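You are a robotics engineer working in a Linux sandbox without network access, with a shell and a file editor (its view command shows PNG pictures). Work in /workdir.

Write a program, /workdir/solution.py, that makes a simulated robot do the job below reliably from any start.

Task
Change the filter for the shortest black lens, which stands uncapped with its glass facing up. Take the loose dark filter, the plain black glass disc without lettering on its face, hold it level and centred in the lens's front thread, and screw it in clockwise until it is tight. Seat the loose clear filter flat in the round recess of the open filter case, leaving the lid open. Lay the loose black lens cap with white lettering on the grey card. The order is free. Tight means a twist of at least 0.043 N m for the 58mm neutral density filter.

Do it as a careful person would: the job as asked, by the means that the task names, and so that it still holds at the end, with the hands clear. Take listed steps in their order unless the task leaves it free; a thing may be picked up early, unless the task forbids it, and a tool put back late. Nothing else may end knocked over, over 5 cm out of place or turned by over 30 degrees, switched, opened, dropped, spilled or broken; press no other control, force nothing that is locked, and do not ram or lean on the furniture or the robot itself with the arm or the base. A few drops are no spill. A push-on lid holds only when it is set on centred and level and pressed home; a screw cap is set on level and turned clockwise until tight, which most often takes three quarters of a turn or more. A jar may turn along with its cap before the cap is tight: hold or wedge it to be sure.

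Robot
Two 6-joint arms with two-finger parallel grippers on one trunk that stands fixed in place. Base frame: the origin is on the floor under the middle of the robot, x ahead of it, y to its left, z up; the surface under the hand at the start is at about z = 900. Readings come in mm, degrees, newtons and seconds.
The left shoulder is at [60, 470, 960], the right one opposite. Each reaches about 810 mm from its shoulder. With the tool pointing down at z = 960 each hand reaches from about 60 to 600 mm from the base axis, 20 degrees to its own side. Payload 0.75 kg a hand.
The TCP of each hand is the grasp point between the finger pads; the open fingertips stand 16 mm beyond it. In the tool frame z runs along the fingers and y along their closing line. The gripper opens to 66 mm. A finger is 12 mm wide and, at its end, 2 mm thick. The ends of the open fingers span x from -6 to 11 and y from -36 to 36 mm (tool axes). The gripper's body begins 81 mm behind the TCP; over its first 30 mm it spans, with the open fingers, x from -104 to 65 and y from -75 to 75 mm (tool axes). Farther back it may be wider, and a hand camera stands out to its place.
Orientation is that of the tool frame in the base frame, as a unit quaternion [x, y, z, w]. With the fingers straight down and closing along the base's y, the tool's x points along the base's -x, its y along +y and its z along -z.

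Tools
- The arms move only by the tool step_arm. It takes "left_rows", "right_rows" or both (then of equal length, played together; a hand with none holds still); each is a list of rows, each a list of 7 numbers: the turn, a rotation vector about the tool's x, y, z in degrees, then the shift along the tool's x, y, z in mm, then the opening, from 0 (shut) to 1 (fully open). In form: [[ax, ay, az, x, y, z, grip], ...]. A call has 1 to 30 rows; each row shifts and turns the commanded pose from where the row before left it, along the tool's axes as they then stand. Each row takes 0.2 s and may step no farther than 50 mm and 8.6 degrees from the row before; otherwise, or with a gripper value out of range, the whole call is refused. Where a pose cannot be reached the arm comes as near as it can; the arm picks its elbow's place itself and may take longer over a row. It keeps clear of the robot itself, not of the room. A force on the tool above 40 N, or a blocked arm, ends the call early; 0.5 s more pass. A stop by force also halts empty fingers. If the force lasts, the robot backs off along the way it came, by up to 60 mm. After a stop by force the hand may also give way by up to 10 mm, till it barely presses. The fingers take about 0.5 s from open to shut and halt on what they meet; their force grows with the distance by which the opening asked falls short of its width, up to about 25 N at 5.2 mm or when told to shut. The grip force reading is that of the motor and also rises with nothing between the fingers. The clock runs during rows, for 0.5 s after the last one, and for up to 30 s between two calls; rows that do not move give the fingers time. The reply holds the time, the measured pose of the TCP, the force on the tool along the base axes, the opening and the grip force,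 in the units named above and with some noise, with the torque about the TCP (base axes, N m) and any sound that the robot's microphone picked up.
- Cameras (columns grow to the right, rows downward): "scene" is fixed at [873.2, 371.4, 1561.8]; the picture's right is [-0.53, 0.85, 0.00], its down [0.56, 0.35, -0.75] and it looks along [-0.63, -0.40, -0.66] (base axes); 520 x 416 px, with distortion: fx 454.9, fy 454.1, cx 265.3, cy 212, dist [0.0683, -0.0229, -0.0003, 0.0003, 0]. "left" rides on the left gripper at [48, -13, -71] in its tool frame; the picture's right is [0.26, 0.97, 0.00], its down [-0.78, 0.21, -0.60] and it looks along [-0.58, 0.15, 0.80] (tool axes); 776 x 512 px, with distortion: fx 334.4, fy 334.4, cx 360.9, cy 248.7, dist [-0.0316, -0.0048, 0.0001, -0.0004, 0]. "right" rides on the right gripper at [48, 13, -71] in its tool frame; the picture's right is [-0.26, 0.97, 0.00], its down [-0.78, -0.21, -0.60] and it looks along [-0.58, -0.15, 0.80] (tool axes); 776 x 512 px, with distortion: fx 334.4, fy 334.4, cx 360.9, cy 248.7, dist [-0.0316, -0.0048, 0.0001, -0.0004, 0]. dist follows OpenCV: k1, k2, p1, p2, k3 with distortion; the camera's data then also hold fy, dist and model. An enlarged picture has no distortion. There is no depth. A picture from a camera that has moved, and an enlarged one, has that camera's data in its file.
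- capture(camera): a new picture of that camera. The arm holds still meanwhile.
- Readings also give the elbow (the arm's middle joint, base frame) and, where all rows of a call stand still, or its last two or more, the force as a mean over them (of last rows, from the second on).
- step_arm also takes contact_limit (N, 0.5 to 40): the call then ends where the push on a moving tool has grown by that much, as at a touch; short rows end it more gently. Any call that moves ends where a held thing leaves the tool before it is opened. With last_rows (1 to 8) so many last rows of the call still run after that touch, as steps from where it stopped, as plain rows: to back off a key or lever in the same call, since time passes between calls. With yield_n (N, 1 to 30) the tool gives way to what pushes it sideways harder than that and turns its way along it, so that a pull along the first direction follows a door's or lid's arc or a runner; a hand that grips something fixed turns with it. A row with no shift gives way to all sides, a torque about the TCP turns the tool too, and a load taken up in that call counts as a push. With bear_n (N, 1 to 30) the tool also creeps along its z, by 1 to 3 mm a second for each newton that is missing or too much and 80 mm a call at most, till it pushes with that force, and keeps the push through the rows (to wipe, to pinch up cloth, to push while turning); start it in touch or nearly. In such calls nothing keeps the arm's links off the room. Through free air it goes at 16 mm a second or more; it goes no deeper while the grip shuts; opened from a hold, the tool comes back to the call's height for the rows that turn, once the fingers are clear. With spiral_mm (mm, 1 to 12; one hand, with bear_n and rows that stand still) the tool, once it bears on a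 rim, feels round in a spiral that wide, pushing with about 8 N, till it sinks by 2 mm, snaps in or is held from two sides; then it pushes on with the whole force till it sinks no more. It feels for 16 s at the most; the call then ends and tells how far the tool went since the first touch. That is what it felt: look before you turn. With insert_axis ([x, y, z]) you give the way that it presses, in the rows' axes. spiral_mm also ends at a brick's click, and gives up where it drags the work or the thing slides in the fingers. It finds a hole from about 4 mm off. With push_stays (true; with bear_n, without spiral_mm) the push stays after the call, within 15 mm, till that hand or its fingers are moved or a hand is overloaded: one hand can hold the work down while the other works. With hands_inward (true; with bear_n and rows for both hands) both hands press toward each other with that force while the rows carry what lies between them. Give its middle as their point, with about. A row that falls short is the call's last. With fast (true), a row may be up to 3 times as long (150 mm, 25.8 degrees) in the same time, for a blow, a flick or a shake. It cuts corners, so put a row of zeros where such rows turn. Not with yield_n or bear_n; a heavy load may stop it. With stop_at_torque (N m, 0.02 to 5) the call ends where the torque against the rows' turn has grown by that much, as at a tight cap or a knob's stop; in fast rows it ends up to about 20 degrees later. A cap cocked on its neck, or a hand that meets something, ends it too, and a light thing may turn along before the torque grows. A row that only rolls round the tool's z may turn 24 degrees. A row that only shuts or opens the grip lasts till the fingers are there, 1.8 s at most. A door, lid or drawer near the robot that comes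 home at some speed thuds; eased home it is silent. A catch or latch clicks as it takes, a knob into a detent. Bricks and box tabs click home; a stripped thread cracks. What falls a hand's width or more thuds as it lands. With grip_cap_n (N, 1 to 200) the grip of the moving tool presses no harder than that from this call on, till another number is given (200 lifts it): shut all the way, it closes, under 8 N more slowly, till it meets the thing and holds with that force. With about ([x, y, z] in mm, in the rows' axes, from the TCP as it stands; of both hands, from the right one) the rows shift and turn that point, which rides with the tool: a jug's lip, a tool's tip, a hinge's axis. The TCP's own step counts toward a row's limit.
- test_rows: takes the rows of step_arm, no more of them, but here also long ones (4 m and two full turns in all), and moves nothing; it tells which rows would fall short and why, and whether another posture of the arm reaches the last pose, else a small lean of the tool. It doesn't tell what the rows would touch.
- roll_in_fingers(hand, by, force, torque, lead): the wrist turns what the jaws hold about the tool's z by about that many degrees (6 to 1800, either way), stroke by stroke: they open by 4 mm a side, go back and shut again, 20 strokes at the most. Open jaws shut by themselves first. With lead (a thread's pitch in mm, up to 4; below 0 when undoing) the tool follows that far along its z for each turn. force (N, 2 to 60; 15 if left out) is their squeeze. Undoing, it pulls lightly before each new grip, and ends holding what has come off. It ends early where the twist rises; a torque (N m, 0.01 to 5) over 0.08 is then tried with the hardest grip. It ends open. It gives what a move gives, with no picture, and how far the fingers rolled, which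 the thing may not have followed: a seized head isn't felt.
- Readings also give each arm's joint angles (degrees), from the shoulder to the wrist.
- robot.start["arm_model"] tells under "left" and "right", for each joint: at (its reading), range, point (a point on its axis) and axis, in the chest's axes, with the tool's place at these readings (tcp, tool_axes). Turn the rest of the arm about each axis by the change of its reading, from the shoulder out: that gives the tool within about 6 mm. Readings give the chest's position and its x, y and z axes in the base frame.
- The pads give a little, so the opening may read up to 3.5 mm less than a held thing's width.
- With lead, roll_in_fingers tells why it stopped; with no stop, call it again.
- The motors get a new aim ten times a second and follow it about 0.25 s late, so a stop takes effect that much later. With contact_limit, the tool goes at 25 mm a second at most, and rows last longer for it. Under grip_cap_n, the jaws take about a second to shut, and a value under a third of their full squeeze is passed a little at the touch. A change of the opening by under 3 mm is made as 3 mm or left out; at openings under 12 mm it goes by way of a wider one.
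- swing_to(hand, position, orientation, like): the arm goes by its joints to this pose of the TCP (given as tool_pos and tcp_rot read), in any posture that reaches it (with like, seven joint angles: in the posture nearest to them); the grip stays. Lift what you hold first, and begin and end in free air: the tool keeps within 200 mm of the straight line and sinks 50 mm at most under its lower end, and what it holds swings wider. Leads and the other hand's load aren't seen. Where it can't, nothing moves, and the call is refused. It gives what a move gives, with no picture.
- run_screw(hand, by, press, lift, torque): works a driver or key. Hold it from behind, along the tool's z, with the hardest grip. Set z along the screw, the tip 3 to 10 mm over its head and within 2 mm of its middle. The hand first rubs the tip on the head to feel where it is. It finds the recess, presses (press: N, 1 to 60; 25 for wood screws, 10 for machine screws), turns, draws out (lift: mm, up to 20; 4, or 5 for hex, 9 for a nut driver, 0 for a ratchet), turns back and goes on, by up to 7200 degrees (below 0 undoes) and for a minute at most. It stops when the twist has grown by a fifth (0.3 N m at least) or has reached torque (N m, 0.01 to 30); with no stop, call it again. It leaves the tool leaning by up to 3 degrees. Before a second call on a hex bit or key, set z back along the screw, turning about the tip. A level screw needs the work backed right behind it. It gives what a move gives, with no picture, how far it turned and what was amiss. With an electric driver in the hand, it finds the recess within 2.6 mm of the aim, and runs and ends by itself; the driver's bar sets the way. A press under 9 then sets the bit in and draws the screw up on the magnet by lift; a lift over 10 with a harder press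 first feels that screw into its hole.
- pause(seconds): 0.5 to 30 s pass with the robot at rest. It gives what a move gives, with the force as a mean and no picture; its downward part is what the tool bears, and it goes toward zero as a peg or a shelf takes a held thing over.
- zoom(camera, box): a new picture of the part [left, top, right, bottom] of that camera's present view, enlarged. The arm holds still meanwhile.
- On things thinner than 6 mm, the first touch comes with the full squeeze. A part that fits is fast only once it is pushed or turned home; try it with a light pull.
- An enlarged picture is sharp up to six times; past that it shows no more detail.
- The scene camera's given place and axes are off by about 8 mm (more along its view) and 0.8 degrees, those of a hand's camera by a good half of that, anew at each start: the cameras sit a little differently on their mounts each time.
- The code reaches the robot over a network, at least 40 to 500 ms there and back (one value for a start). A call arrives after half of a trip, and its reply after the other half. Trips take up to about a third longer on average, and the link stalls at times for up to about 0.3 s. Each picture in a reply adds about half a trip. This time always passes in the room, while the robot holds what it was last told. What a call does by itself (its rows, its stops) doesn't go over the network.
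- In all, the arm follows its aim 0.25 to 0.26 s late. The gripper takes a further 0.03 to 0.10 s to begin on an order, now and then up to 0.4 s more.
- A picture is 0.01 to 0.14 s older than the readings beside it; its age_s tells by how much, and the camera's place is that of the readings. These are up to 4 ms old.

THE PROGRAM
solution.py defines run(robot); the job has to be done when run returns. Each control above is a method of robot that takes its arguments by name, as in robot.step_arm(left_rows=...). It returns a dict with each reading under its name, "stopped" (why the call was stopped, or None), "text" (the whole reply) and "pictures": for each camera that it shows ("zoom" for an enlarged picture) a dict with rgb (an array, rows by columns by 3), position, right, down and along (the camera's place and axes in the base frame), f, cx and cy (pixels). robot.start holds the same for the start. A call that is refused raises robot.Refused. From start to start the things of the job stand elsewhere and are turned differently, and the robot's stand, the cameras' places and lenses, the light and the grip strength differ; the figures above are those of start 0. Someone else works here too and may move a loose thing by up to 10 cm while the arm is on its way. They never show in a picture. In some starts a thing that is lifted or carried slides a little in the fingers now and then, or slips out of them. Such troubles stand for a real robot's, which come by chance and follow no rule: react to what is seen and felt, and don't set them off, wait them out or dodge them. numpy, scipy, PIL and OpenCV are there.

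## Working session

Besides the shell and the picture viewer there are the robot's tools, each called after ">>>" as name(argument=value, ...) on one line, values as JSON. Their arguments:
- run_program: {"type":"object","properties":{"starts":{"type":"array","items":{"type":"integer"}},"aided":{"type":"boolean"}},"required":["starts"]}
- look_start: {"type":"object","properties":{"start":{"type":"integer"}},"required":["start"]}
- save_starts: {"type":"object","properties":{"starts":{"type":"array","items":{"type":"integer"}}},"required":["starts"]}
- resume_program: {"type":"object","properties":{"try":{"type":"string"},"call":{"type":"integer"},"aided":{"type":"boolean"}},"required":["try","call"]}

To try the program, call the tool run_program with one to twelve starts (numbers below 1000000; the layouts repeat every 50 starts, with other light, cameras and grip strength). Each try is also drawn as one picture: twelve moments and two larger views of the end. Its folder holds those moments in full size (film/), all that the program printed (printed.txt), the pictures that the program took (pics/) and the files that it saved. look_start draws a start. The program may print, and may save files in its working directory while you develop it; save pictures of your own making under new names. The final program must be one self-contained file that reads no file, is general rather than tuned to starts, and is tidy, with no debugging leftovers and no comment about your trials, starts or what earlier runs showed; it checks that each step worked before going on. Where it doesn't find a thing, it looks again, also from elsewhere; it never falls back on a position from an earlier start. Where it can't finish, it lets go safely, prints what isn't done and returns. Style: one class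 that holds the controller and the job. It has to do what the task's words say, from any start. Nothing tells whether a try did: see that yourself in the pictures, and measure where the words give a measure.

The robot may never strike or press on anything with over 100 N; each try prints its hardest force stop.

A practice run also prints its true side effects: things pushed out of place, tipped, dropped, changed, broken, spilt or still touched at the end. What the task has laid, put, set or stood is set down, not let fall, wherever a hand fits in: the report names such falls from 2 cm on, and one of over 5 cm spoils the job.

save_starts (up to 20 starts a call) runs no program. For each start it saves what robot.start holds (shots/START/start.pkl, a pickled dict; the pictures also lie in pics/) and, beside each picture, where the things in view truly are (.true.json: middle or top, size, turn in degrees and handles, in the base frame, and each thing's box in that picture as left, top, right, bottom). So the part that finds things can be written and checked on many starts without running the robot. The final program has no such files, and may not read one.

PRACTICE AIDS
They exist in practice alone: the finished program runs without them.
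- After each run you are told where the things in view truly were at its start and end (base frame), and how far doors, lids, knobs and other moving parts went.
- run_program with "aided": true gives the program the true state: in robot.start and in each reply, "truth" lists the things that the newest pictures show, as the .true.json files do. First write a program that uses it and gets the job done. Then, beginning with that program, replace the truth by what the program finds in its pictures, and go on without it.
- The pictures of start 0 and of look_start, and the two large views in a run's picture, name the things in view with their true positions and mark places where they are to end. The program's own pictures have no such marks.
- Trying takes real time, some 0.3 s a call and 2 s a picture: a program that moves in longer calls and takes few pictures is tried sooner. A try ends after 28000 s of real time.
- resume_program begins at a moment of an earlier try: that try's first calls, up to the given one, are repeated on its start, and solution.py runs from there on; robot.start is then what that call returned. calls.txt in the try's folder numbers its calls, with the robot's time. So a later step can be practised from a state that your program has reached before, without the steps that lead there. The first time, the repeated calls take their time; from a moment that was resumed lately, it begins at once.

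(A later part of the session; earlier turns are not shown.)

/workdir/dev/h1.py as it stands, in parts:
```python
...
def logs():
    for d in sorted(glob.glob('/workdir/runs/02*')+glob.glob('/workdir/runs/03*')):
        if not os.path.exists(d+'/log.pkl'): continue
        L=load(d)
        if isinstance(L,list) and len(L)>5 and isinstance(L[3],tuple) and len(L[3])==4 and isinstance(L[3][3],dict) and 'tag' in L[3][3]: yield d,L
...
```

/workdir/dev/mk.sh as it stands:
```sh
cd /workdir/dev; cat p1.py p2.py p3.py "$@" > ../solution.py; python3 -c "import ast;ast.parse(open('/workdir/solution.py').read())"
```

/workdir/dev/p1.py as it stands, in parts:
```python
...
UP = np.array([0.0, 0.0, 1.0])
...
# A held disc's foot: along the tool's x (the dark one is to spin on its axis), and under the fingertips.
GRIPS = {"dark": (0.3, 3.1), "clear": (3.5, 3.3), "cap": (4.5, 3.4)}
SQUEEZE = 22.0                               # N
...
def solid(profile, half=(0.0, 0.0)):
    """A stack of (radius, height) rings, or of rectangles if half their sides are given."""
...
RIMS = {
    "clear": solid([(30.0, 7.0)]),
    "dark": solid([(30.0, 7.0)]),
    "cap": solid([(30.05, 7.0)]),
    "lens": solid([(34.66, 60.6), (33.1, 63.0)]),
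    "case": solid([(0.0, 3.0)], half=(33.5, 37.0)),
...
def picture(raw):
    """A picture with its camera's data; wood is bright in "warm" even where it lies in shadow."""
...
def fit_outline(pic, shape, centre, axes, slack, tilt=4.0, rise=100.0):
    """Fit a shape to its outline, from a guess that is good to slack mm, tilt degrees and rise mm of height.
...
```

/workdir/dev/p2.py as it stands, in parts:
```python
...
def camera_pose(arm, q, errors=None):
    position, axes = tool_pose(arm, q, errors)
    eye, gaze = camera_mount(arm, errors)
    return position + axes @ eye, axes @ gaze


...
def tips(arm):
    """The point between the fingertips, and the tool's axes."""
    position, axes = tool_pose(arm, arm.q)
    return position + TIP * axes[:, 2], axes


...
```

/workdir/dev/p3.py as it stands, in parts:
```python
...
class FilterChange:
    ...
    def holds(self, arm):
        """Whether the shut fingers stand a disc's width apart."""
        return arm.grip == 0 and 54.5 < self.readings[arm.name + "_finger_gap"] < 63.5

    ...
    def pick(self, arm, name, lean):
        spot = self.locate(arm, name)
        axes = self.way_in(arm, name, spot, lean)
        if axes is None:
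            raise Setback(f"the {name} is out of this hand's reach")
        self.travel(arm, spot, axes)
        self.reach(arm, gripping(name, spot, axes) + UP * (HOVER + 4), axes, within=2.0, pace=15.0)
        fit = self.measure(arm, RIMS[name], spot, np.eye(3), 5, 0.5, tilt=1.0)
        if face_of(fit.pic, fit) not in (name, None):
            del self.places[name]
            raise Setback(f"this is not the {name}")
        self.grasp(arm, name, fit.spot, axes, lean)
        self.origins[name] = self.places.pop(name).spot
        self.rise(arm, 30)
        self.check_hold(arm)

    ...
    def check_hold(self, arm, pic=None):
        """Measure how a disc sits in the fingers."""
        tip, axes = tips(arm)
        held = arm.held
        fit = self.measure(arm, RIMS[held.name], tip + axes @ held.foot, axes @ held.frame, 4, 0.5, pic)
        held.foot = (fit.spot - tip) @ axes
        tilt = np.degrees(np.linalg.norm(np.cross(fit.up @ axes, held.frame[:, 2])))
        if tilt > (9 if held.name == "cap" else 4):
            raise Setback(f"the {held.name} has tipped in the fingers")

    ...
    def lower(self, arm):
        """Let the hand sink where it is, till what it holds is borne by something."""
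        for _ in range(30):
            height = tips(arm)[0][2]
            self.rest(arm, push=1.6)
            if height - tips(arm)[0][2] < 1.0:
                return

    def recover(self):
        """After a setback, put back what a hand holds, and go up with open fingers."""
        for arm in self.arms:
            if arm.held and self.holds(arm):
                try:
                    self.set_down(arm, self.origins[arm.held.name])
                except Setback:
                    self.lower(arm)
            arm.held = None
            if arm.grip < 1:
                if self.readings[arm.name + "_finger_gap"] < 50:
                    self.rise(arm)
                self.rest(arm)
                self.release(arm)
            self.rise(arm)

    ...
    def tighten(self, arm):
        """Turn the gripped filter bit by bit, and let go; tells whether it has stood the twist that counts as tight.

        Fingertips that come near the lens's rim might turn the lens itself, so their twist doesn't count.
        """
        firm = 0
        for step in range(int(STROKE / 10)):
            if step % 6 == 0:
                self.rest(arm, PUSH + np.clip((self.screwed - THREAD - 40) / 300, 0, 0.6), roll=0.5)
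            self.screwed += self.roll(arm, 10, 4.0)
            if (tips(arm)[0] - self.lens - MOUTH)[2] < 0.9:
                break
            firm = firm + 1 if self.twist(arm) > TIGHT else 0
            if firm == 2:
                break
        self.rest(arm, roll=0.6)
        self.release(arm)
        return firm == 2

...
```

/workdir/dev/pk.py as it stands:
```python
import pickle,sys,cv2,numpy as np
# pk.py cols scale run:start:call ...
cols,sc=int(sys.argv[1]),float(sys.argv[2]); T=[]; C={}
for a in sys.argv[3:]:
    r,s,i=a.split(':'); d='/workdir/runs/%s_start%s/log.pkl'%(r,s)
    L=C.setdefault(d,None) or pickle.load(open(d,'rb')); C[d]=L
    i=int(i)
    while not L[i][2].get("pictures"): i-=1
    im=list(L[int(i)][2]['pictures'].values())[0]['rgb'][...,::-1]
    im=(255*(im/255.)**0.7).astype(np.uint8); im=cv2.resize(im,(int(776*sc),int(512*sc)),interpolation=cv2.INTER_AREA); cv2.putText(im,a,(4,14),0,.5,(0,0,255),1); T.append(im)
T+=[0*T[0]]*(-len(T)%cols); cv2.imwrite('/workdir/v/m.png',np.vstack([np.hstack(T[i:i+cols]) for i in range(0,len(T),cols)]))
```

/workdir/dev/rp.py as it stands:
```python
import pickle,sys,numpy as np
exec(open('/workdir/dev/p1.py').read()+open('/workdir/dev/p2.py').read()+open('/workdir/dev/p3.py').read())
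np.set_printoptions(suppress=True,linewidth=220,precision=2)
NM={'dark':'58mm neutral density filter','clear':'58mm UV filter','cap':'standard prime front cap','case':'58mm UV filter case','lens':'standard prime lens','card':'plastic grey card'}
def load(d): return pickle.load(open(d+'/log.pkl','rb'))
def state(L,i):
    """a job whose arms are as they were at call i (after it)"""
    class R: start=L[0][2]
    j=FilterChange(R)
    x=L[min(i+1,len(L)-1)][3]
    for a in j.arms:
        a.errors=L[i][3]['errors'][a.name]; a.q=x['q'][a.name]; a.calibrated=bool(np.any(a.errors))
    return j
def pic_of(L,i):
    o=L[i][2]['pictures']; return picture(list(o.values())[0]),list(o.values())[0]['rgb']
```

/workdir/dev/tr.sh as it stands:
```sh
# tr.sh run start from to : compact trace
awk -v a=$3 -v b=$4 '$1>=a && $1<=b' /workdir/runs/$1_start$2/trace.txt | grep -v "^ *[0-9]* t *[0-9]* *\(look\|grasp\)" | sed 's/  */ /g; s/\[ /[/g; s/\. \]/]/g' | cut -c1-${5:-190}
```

```bash
cd /workdir; cp dev/p3.py dev/p3_030.py
cat > dev/sum.sh <<'E'
# sum.sh run start : key lines
grep -h "!!\|inspect_case\|inspect_dark\|tighten\|run_in\|check_hold\|take_off\|lower" /workdir/runs/$1_start$2/trace.txt | sed 's/  */ /g; s/\[ /[/g' | cut -c1-${3:-130}
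grep -B3 "tighten" /workdir/runs/$1_start$2/trace.txt | grep roll | sed 's/  */ /g; s/\[ /[/g' | cut -c1-170
python3 - <<F
import pickle
L=pickle.load(open('/workdir/runs/$1_start$2/log.pkl','rb')); t=L[-1][3]['truth']
print({n:(t[n]['tilt'],t[n]['foot_top_z']) for n in ('clear','cap','dark') if n in t})
F
E
for s in 2 31 28 7; do echo == $s; sh dev/sum.sh 030 $s; done
```

```text
== 2
109 t 166 measure right cap [428. -248.6 900. ] [1] -> !! a thing isn't where it was expected 
109 t 166 pick right cap 0 [10] -> !! a thing isn't where it was expected 
109 t 166 lay_cap [15] -> !! a thing isn't where it was expected 
139 t 215 check_hold right [1] -> foot [4.32 -0.09 3.29]
183 t 278 check_hold left [6] -> foot [5.79 -0.56 3.82]
229 t 340 check_hold left [1] -> foot [3.52 0.05 2.64]
268 t 388 inspect_case left [472.3 298.3 900. ] [8] -> [0.7 -0.4 0. ] [0.7 -0.1 0. ] 
297 t 439 check_hold right [1] -> foot [0.19 0. 2.56]
305 t 455 check_hold right shape [0] -> foot [0.14 -0.02 2.56]
313 t 473 inspect_dark right [1] -> [-0.1 0.1 -1.1] 
318 t 480 run_in right [9] -> 329.7007461703494
325 t 498 inspect_dark right [1] -> [0.1 -0. -1.1] 
334 t 516 run_in right [4] -> 659.3185264557949
341 t 534 inspect_dark right [1] -> [-0. 0.1 -1.6] 
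356 t 553 tighten right [12] -> True 738.3508955509097
361 t 560 inspect_dark right [1] -> [0.1 -0. -2. ] 
353 t 549 roll right 10 4 [1] -> 9.886 tip [425.5 -101.2 966.8] tilt [0.3 -0.1] q5 -95 gap 58.9 Fz 20.1 tw 0.145 lens[414, -88]/-100/0/908 dark[414, -88]/16/0/961
354 t 550 roll right 10 4 [1] -> 9.597 tip [426. -101.6 966.8] tilt [0.2 -0.1] q5 -86 gap 58.9 Fz 8.1 tw 0.127 lens[415, -88]/-109/0/908 dark[415, -88]/6/0/961
{'clear': (0, [903.0, 910.0]), 'cap': (0, [902.0, 910.0]), 'dark': (0, [962.0, 969.0])}
== 31
130 t 221 check_hold right [6] -> foot [6.29 0.3 3.74]
173 t 294 check_hold left [6] -> foot [4.62 0.06 3.18]
195 t 330 inspect_case left [572.2 116. 900. ] [8] -> [-0.8 -0. 0. ] [-0.6 0.4 -0. ] 
223 t 385 check_hold right [1] -> foot [-0.17 -0.05 2.1 ]
231 t 402 check_hold right shape [0] -> foot [-0.23 -0.07 2.1 ]
239 t 418 run_in right [4] -> 329.69372870028735
246 t 436 inspect_dark right [1] -> [0. 0.1 -1.1] 
254 t 459 run_in right [4] -> 659.5178694692136
261 t 477 inspect_dark right [1] -> [0.1 0.1 -1.7] 
273 t 495 tighten right [9] -> True 718.7786444586834
278 t 502 inspect_dark right [1] -> [0.1 0.1 -1.9] 
270 t 491 roll right 10 4 [1] -> 9.701 tip [375.7 -223.1 964.4] tilt [0. -0.1] q5 -115 gap 59.2 Fz 12.6 tw 0.113 lens[380, -220]/-92/0/908 dark[380, -220]/26/0/961
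271 t 493 roll right 10 4 [1] -> 9.966 tip [375.7 -223.1 964.4] tilt [0.1 -0.1] q5 -105 gap 59.2 Fz 12.9 tw 0.142 lens[380, -220]/-93/0/908 dark[380, -220]/16/0/961
{'clear': (0, [903.0, 910.0]), 'cap': (0, [902.0, 910.0]), 'dark': (0, [962.0, 969.0])}
== 28
113 t 221 measure right cap [271.3 -335.2 924.1] [1] -> !! a thing isn't where it was expected cap[272, -336]/71/1/921
113 t 221 check_hold right [1] -> !! a thing isn't where it was expected foot [6.3 -0.17 3.49]
113 t 221 pick right cap 32 [16] -> !! a thing isn't where it was expected 
113 t 221 lay_cap [19] -> !! a thing isn't where it was expected 
114 t 224 set_down right [276.6 -334.8 900. ] [1] -> !! the cap has slipped out 
125 t 236 lower right [11] -> 
149 t 281 check_hold right [1] -> foot [6.27 0.51 3.2 ]
178 t 346 pick right clear 8 [6] -> !! the clear is out of this hand's reach 
178 t 346 seat_clear [12] -> !! the clear is out of this hand's reach 
199 t 385 check_hold left [1] -> foot [4.58 0.12 3.7 ]
221 t 426 inspect_case left [411.7 268.9 900. ] [8] -> [-0.2 0.5 -0. ] [0. 0.8 -0. ] 
247 t 482 check_hold right [1] -> foot [0.5 -0.04 2.47]
255 t 501 check_hold right shape [0] -> foot [3.07 -0.12 4.9 ]
264 t 522 run_in right [4] -> 329.55171049718956
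271 t 542 inspect_dark right [1] -> [-0.2 0. -1.1] 
278 t 560 run_in right [4] -> 659.1302892598054
285 t 579 inspect_dark right [1] -> [-0.1 -0. -1.9] 
299 t 601 tighten right [11] -> True 727.8482318965029
304 t 609 inspect_dark right [1] -> [0.2 0. -1.7] 
295 t 596 roll right 10 4 [1] -> 10.11 tip [379.2 -214.1 965. ] tilt [-0.2 -0.1] q5 -105 gap 59.0 Fz 11.2 tw 0.131 lens[376, -219]/-95/0/908 dark[376, -219]/17/0/961
297 t 598 roll right 10 4 [1] -> 9.128 tip [379.1 -214.2 964.7] tilt [-0.3 -0.1] q5 -95 gap 59.0 Fz 15.9 tw 0.171 lens[376, -219]/-97/0/908 dark[376, -219]/8/0/961
{'clear': (0, [903.0, 910.0]), 'cap': (0, [902.0, 910.0]), 'dark': (0, [962.0, 969.0])}
== 7
 96 t 165 measure right cap [323.2 -210.4 900. ] [1] -> !! a thing isn't where it was expected 
 96 t 165 pick right cap 12 [8] -> !! a thing isn't where it was expected 
 96 t 165 lay_cap [11] -> !! a thing isn't where it was expected 
118 t 196 check_hold right [1] -> foot [6.12 0.25 4.02]
143 t 242 pick left clear 8 [3] -> !! the clear is out of this hand's reach 
143 t 242 seat_clear [8] -> !! the clear is out of this hand's reach 
168 t 272 check_hold left [1] -> foot [4.61 0.02 3.43]
204 t 321 check_hold left [1] -> foot [3.95 -0.06 3.29]
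230 t 361 inspect_case left [461. 135.6 900. ] [8] -> [-0.5 0. 0. ] [-0.3 0.2 0. ] 
258 t 416 check_hold right [1] -> foot [0.97 -0.04 3.44]
266 t 433 check_hold right shape [0] -> foot [0.9 -0.07 3.5 ]
275 t 450 run_in right [4] -> 329.72074783273206
282 t 468 inspect_dark right [1] -> [0. -0.1 -1. ] 
291 t 487 run_in right [4] -> 659.1815634311963
298 t 506 inspect_dark right [1] -> [0. -0.2 -1.6] 
314 t 528 tighten right [13] -> True 747.9244121769073
319 t 536 inspect_dark right [1] -> [-0.1 0. -2. ] 
311 t 524 roll right 10 4 [1] -> 9.621 tip [426.1 -170.9 965. ] tilt [-0. 0.1] q5 -85 gap 59.3 Fz 9.0 tw 0.112 lens[429, -171]/-95/0/908 dark[429, -171]/-5/0/961
312 t 526 roll right 10 4 [1] -> 9.857 tip [426.2 -170.9 965. ] tilt [-0. 0.1] q5 -76 gap 59.3 Fz 7.5 tw 0.132 lens[429, -171]/-103/0/908 dark[429, -171]/-14/0/961
{'clear': (0, [903.0, 910.0]), 'cap': (0, [902.0, 910.0]), 'dark': (0, [962.0, 969.0])}
```

View /workdir/runs/030_start31/film.png

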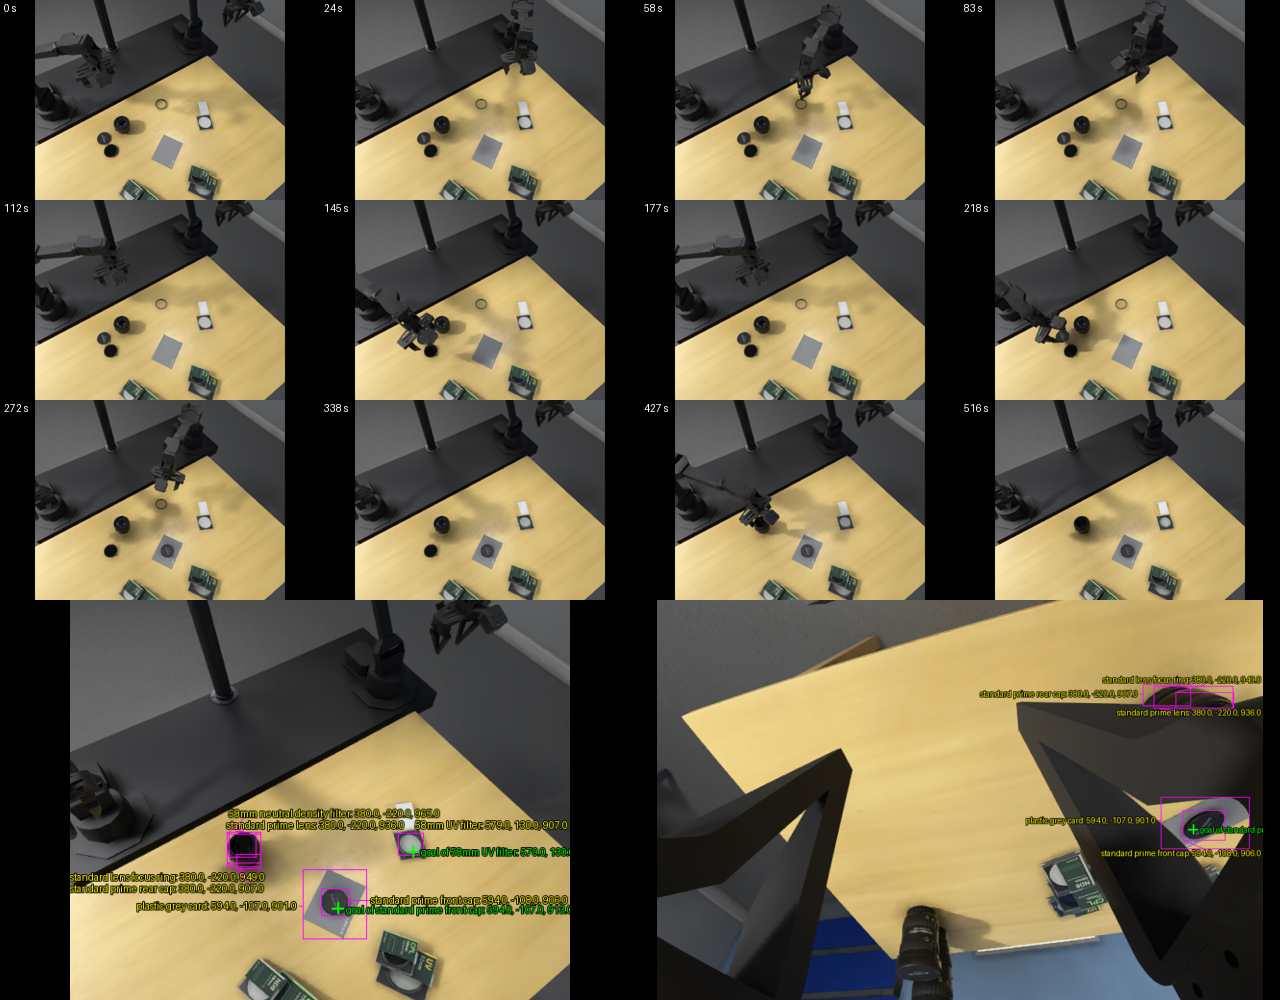

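```bash
cd /workdir; sh dev/tr.sh 030 28 95 160 200; python3 dev/pk.py 2 0.8 030:28:105 030:28:113 030:28:149 030:28:255; python3 - <<'E'
import pickle
L=pickle.load(open('runs/030_start28/log.pkl','rb'))
for i in range(108,130):
    o=L[i][2]; print(i,L[i][0],o.get('stopped'),o.get('right_tool_pos'),o.get('right_finger_gap'))
E
```

```text
 97 t 192 locate right card [3] -> [614.8 -87. 900] 
100 t 200 locate right cap [3] -> [276.6 -334.8 900] 
105 t 209 measure right cap [276.6 -334.8 900] [1] -> fit [272.14 -335.67 903.27] up [-1.79 -0.82] sh 0.72 cap[272, -339]/66/0/900
110 t 218 shut right [1] -> tip [275. -333.7 909.6] tilt [25.8 16.5] q5 -4 gap 58.9 Fz 0.9 tw 0.041
113 t 221 measure right cap [271.3 -335.2 924.1] [1] -> !! a thing isn't where it was expected cap[272, -336]/71/1/921
113 t 221 check_hold right [1] -> !! a thing isn't where it was expected foot [6.3 -0.17 3.49]
113 t 221 pick right cap 32 [16] -> !! a thing isn't where it was expected 
113 t 221 lay_cap [19] -> !! a thing isn't where it was expected 
114 t 224 set_down right [276.6 -334.8 900] [1] -> !! the cap has slipped out 
125 t 236 lower right [11] -> 
129 t 243 release right [1] -> tip [252. -344.7 1004.4] tilt [14. 10.1] q5 -4 gap 65.9 Fz -0.6 tw -0.023
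132 t 250 locate right card [3] -> [614.8 -87. 900] 
138 t 262 locate right cap [3] -> [273.5 -353.6 900] 
143 t 272 measure right cap [273.5 -353.6 900] [1] -> fit [270.9 -353.77 902.14] up [-3.01 -1.27] sh 0.65 cap[269, -357]/42/0/900
146 t 278 shut right [1] -> tip [273.8 -351.4 907.4] tilt [26.6 14.5] q5 -3 gap 59.0 Fz 0.5 tw 0.017
149 t 281 measure right cap [270.1 -354. 925] [1] -> fit [269.57 -352.89 924.17] up [-3.63 -2.19] sh 0.56 cap[268, -357]/42/0/923
149 t 281 check_hold right [1] -> foot [6.27 0.51 3.2 ]
149 t 281 pick right cap 32 [14] -> 
155 t 298 carry right [614.8 -87. 914] [2] -> tip [619. -86.4 921.1] tilt [25.2 17.1] q5 -4 gap 59.0 Fz 2.7 tw 0.013
157 t 301 carry right [614.8 -87. 904] [2] -> tip [617.2 -85.4 909.2] tilt [24.9 17.4] q5 -5 gap 59.0 Fz 2.0 tw -0.017
158 t 303 release right [1] -> tip [617.5 -85.3 909.4] tilt [25. 17.5] q5 -5 gap 65.9 Fz 1.9 tw 0.035
160 t 307 set_down right [614.8 -87. 902] [11] -> 
108 swing_to None [266.2, -342.8, 919.3] 65.9
109 swing_to None [265.8, -343.2, 919.2] 65.9
110 step_arm None [265.5, -343.2, 919.1] 58.9
111 step_arm None [264.9, -343.5, 939.6] 58.9
112 swing_to None [264.9, -343.2, 939.9] 58.9
113 zoom None None None
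114 step_arm stopped in row 7 (right hand): the held thing left the tool; the commanded pose is now the measured one [264.8, -343.9, 993.9] 24.8
115 swing_to None [264.3, -343.9, 987.1] 0.0
116 swing_to None [262.7, -345.0, 979.2] 0.0
117 swing_to None [261.4, -345.9, 971.1] 0.0
118 swing_to None [259.9, -346.7, 963.4] 0.0
119 swing_to None [257.8, -347.7, 956.3] 0.0
120 swing_to None [255.9, -349.0, 948.5] 0.0
121 swing_to None [253.2, -350.6, 940.8] 0.0
122 swing_to None [250.1, -352.0, 933.4] 0.0
123 swing_to None [248.0, -353.7, 926.2] 0.0
124 swing_to None [247.2, -354.1, 924.6] 0.0
125 swing_to None [247.3, -354.0, 924.5] 0.0
126 step_arm None [246.6, -355.2, 1016.3] 0.0
127 swing_to None [246.5, -354.8, 1016.6] 0.0
128 swing_to None [246.4, -354.9, 1016.4] 0.0
129 step_arm None [246.5, -354.9, 1016.5] 65.9
```

View /workdir/v/m.png

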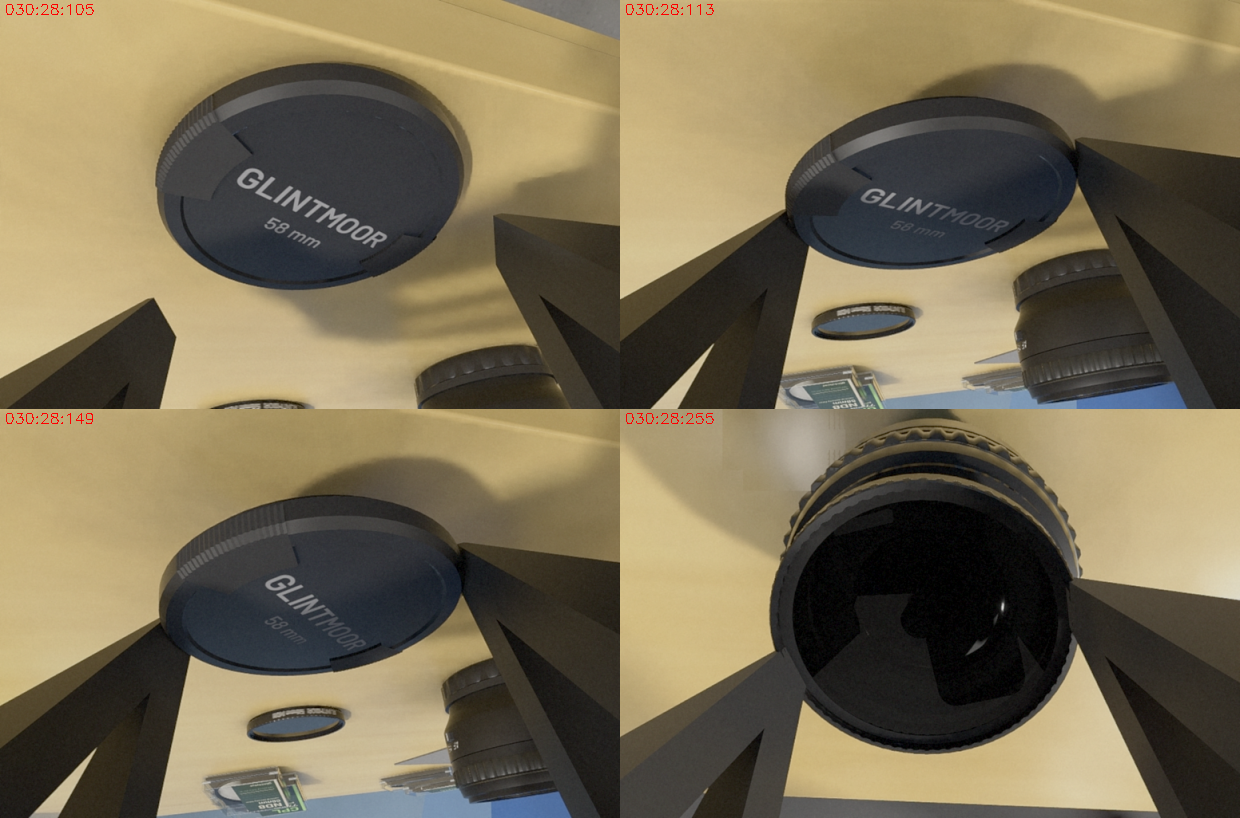

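```bash
cd /workdir; cat > dev/h6.py <<'E'
exec(open('/workdir/dev/h1.py').read().rsplit("if __name__",1)[0])
P=[]
for d,L in logs():
    if d.split('/')[-1]<'029': continue
    for i,l in enumerate(L):
        if l[3] and l[0]=='zoom' and 'pick' in l[3]['tag']:
            j=state(L,i); arm=[a for a in j.arms if a.name==l[1]['camera']][0]
            eye,axes=camera_pose(arm,arm.q); t,A=tips(arm); tg=l[3]['tag']
            name='cap' if 'lay_cap' in tg else 'clear' if 'seat_clear' in tg else 'dark'
            P.append(dict(d=d.split('/')[-1],i=i,name=name,hold='check_hold' in tg,raw=list(l[2]['pictures'].values())[0],eye=eye,axes=axes,tip=t,A=A,truth=l[3]['truth']))
pickle.dump(P,open('/workdir/dev/picks.pkl','wb'))
E
python3 dev/h6.py; cat > dev/h7.py <<'E'
exec(open('/workdir/dev/rp.py').read())
P=pickle.load(open('/workdir/dev/picks.pkl','rb'))
F=solid([(29.0, 0.0), (29.0,2.0), (30.0, 2.0), (30.0, 7.0)])
C={'cap':[RIMS['cap'],solid([(30.05,0),(30.05,7.0),(29,8)]),solid([(30.05,1.5),(30.05,7.0),(29,8)]),solid([(30.05,3),(30.05,7.0),(29,8)])],'clear':[RIMS['clear'],F],'dark':[RIMS['dark'],F]}
for s in sorted(P,key=lambda s:(s['name'],s['hold'],s['A'][2,2])):
    pic=picture(s['raw']); eye,axes=s['eye'],s['axes']; lean=np.degrees(np.arccos(-s['A'][2,2]))
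    if s['name']!='cap' and lean<3: continue
    spot=s['tip']+s['A'][:,0]*GRIPS[s['name']][0]-UP*3.3
    if not s['hold']: spot[2]=900
    out=''
    for sh in C[s['name']]:
        f=fit_outline(pic,sh,(spot-eye)@axes,axes.T,5,**({} if s['hold'] else dict(tilt=1.0)))
        if f is None: out+=' | none'; continue
        up=axes@f.axes[:,2]; p=eye+axes@f.centre+sh.height*(up-UP)
        out+=' | %.2f z%5.1f t%.1f'%(f.share,p[2]-(s['tip'][2] if s['hold'] else 900),np.degrees(np.linalg.norm(up[:2])))
    print(s['d'][:3],s['d'][9:],s['i'],s['name'],'H' if s['hold'] else '-','%2.0f'%lean,out,s['truth'][s['name']]['tilt'])
E
python3 dev/h7.py
```

```text
030 2 126 cap -  0  | 0.72 z -1.2 t1.2 | 0.74 z -1.5 t0.7 | 0.73 z -1.4 t0.7 | 0.74 z -1.3 t0.9 0
030 2 109 cap -  0  | none | none | none | none 0
029 5 93 cap -  0  | 0.79 z -0.8 t0.6 | 0.81 z -0.8 t0.6 | 0.82 z -0.7 t0.3 | 0.83 z -0.8 t0.3 0
029 5 122 cap -  8  | 0.70 z  0.7 t0.4 | 0.64 z -0.6 t1.3 | 0.61 z -0.6 t1.4 | 0.58 z -0.6 t1.3 0
030 7 96 cap - 12  | none | none | none | none 0
030 7 109 cap - 12  | 0.67 z  0.8 t0.4 | 0.72 z -0.3 t0.7 | 0.69 z -0.2 t0.1 | 0.72 z -0.3 t1.0 0
029 0 97 cap - 20  | 0.75 z -1.2 t2.8 | 0.66 z -2.0 t0.9 | 0.73 z -1.7 t0.3 | 0.76 z -1.1 t0.4 0
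030 2 163 cap - 24  | 0.72 z  0.0 t1.7 | 0.62 z -1.9 t1.0 | 0.65 z -0.5 t1.3 | 0.65 z -0.7 t0.2 0
030 2 165 cap - 24  | 0.74 z  0.1 t1.6 | 0.60 z -1.7 t1.1 | 0.67 z -0.4 t1.4 | 0.66 z -0.7 t0.2 0
030 2 161 cap - 24  | 0.71 z  0.1 t1.7 | 0.62 z -1.6 t1.0 | 0.67 z -0.3 t1.4 | 0.62 z -0.5 t0.2 0
030 31 110 cap - 24  | 0.77 z -0.4 t2.7 | 0.62 z -1.1 t0.7 | 0.61 z -0.6 t0.4 | 0.68 z  0.1 t0.2 0
030 31 112 cap - 24  | 0.78 z -0.4 t2.7 | 0.64 z -1.2 t0.7 | 0.61 z -0.6 t0.5 | 0.66 z -0.0 t0.2 0
029 44 145 cap - 28  | 0.73 z  0.9 t0.3 | 0.64 z -0.8 t0.9 | 0.65 z -0.6 t0.6 | 0.55 z  0.1 t0.7 0
029 44 129 cap - 28  | none | none | none | none 0
030 28 105 cap - 32  | 0.72 z  3.3 t2.0 | 0.72 z  1.1 t1.0 | 0.67 z  1.4 t0.3 | 0.71 z  1.9 t0.4 0
030 28 143 cap - 32  | 0.65 z  2.2 t3.3 | 0.71 z  1.4 t0.9 | 0.66 z  1.7 t0.5 | 0.71 z  2.2 t0.5 0
029 5 100 cap H  0  | 0.68 z -3.2 t3.3 | 0.64 z -3.1 t1.4 | 0.68 z -3.0 t1.3 | 0.72 z -3.0 t1.7 0
030 2 139 cap H  0  | 0.66 z -3.2 t2.5 | 0.65 z -3.3 t1.5 | 0.66 z -3.2 t1.4 | 0.70 z -2.9 t0.9 0
029 5 129 cap H  8  | 0.67 z -4.0 t3.2 | 0.59 z -3.6 t1.7 | 0.67 z -3.4 t1.4 | 0.67 z -3.5 t1.2 0
030 7 118 cap H 12  | 0.74 z -5.2 t2.7 | 0.60 z -4.5 t1.9 | 0.59 z -4.3 t1.3 | 0.66 z -4.7 t0.2 0
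029 0 105 cap H 21  | 0.62 z -5.2 t3.6 | 0.58 z -5.6 t0.9 | 0.62 z -4.6 t0.7 | 0.68 z -4.8 t0.7 1
030 31 129 cap H 24  | 0.65 z -6.1 t3.5 | 0.61 z -4.9 t2.2 | 0.68 z -5.2 t1.0 | 0.71 z -5.3 t0.1 0
030 31 125 cap H 24  | 0.65 z -6.1 t3.5 | 0.64 z -5.0 t2.1 | 0.66 z -5.1 t1.0 | 0.71 z -5.3 t0.1 0
030 31 127 cap H 24  | 0.66 z -6.1 t3.5 | 0.60 z -5.1 t1.9 | 0.68 z -5.2 t0.9 | 0.71 z -5.4 t0.2 0
030 2 182 cap H 24  | 0.62 z -6.7 t3.4 | 0.67 z -7.0 t1.4 | 0.68 z -6.3 t1.1 | 0.69 z -6.2 t0.7 1
030 2 180 cap H 24  | 0.66 z -6.7 t3.5 | 0.59 z -6.3 t1.8 | 0.64 z -6.1 t1.2 | 0.68 z -6.2 t0.7 1
030 2 178 cap H 24  | 0.64 z -6.7 t3.5 | 0.65 z -7.0 t1.3 | 0.64 z -6.2 t1.0 | 0.67 z -6.2 t0.6 1
029 44 151 cap H 28  | 0.64 z -6.0 t3.1 | 0.67 z -6.3 t1.7 | 0.71 z -5.9 t1.1 | 0.73 z -6.1 t0.5 0
030 28 149 cap H 32  | 0.56 z -6.0 t4.2 | 0.58 z -5.8 t1.3 | 0.66 z -5.5 t0.6 | 0.66 z -5.3 t0.4 0
030 28 113 cap H 32  | 0.44 z -6.9 t3.3 | 0.59 z -7.3 t1.2 | 0.58 z -7.4 t0.4 | 0.61 z -7.2 t0.5 1
030 28 193 clear -  8  | 0.95 z -0.2 t0.2 | 0.66 z -0.8 t2.0 0
030 7 157 clear - 12  | 0.97 z  0.5 t0.2 | 0.73 z -0.0 t1.8 0
030 31 161 clear - 20  | 0.92 z  0.1 t0.1 | 0.67 z -0.4 t2.1 0
030 28 199 clear H  9  | 0.91 z -4.4 t1.2 | 0.58 z -5.0 t1.0 1
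030 7 168 clear H 13  | 0.85 z -4.4 t1.1 | 0.82 z -4.4 t0.9 1
030 31 168 clear H 20  | 0.86 z -4.4 t0.3 | 0.60 z -5.0 t1.8 0
030 31 170 clear H 20  | 0.86 z -4.4 t0.3 | 0.62 z -5.2 t1.7 0
030 31 172 clear H 20  | 0.86 z -4.4 t0.3 | 0.61 z -5.2 t1.7 0
029 44 458 dark - 12  | 1.00 z  1.0 t0.2 | 0.76 z  0.6 t1.9 0
029 44 465 dark H 13  | 0.73 z -4.0 t2.6 | 0.81 z -4.4 t0.5 1
```

```bash
cd /workdir; python3 - <<'E'
def sub(s,a,b,n=1):
    assert s.count(a)==n,(a,s.count(a))
    return s.replace(a,b)
p=open('dev/p1.py').read()
p=sub(p,'"cap": solid([(30.05, 7.0)]),','"cap": solid([(30.15, 3.0), (30.15, 7.0), (29.1, 8.0)]),')
p=sub(p,'"cap": (4.5, 3.4)}','"cap": (4.5, 3.0)}')
open('dev/p1.py','w').write(p)
p=open('dev/p3.py').read()
p=sub(p,'''                except Setback:
                    self.lower(arm)
''','''                except Setback:
                    if self.holds(arm):
                        self.lower(arm)
''')
p=sub(p,"np.eye(3), 5, 0.5, tilt=1.0)","np.eye(3), 5, 0.45, tilt=1.0)")
p=sub(p,"axes @ held.frame, 4, 0.5, pic)","axes @ held.frame, 4, 0.45, pic)")
p=sub(p,"if firm == 2:","if firm == 3:")
p=sub(p,"return firm == 2","return firm == 3")
open('dev/p3.py','w').write(p)
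E
sh dev/mk.sh spy.py
```

```text
(no output)
```

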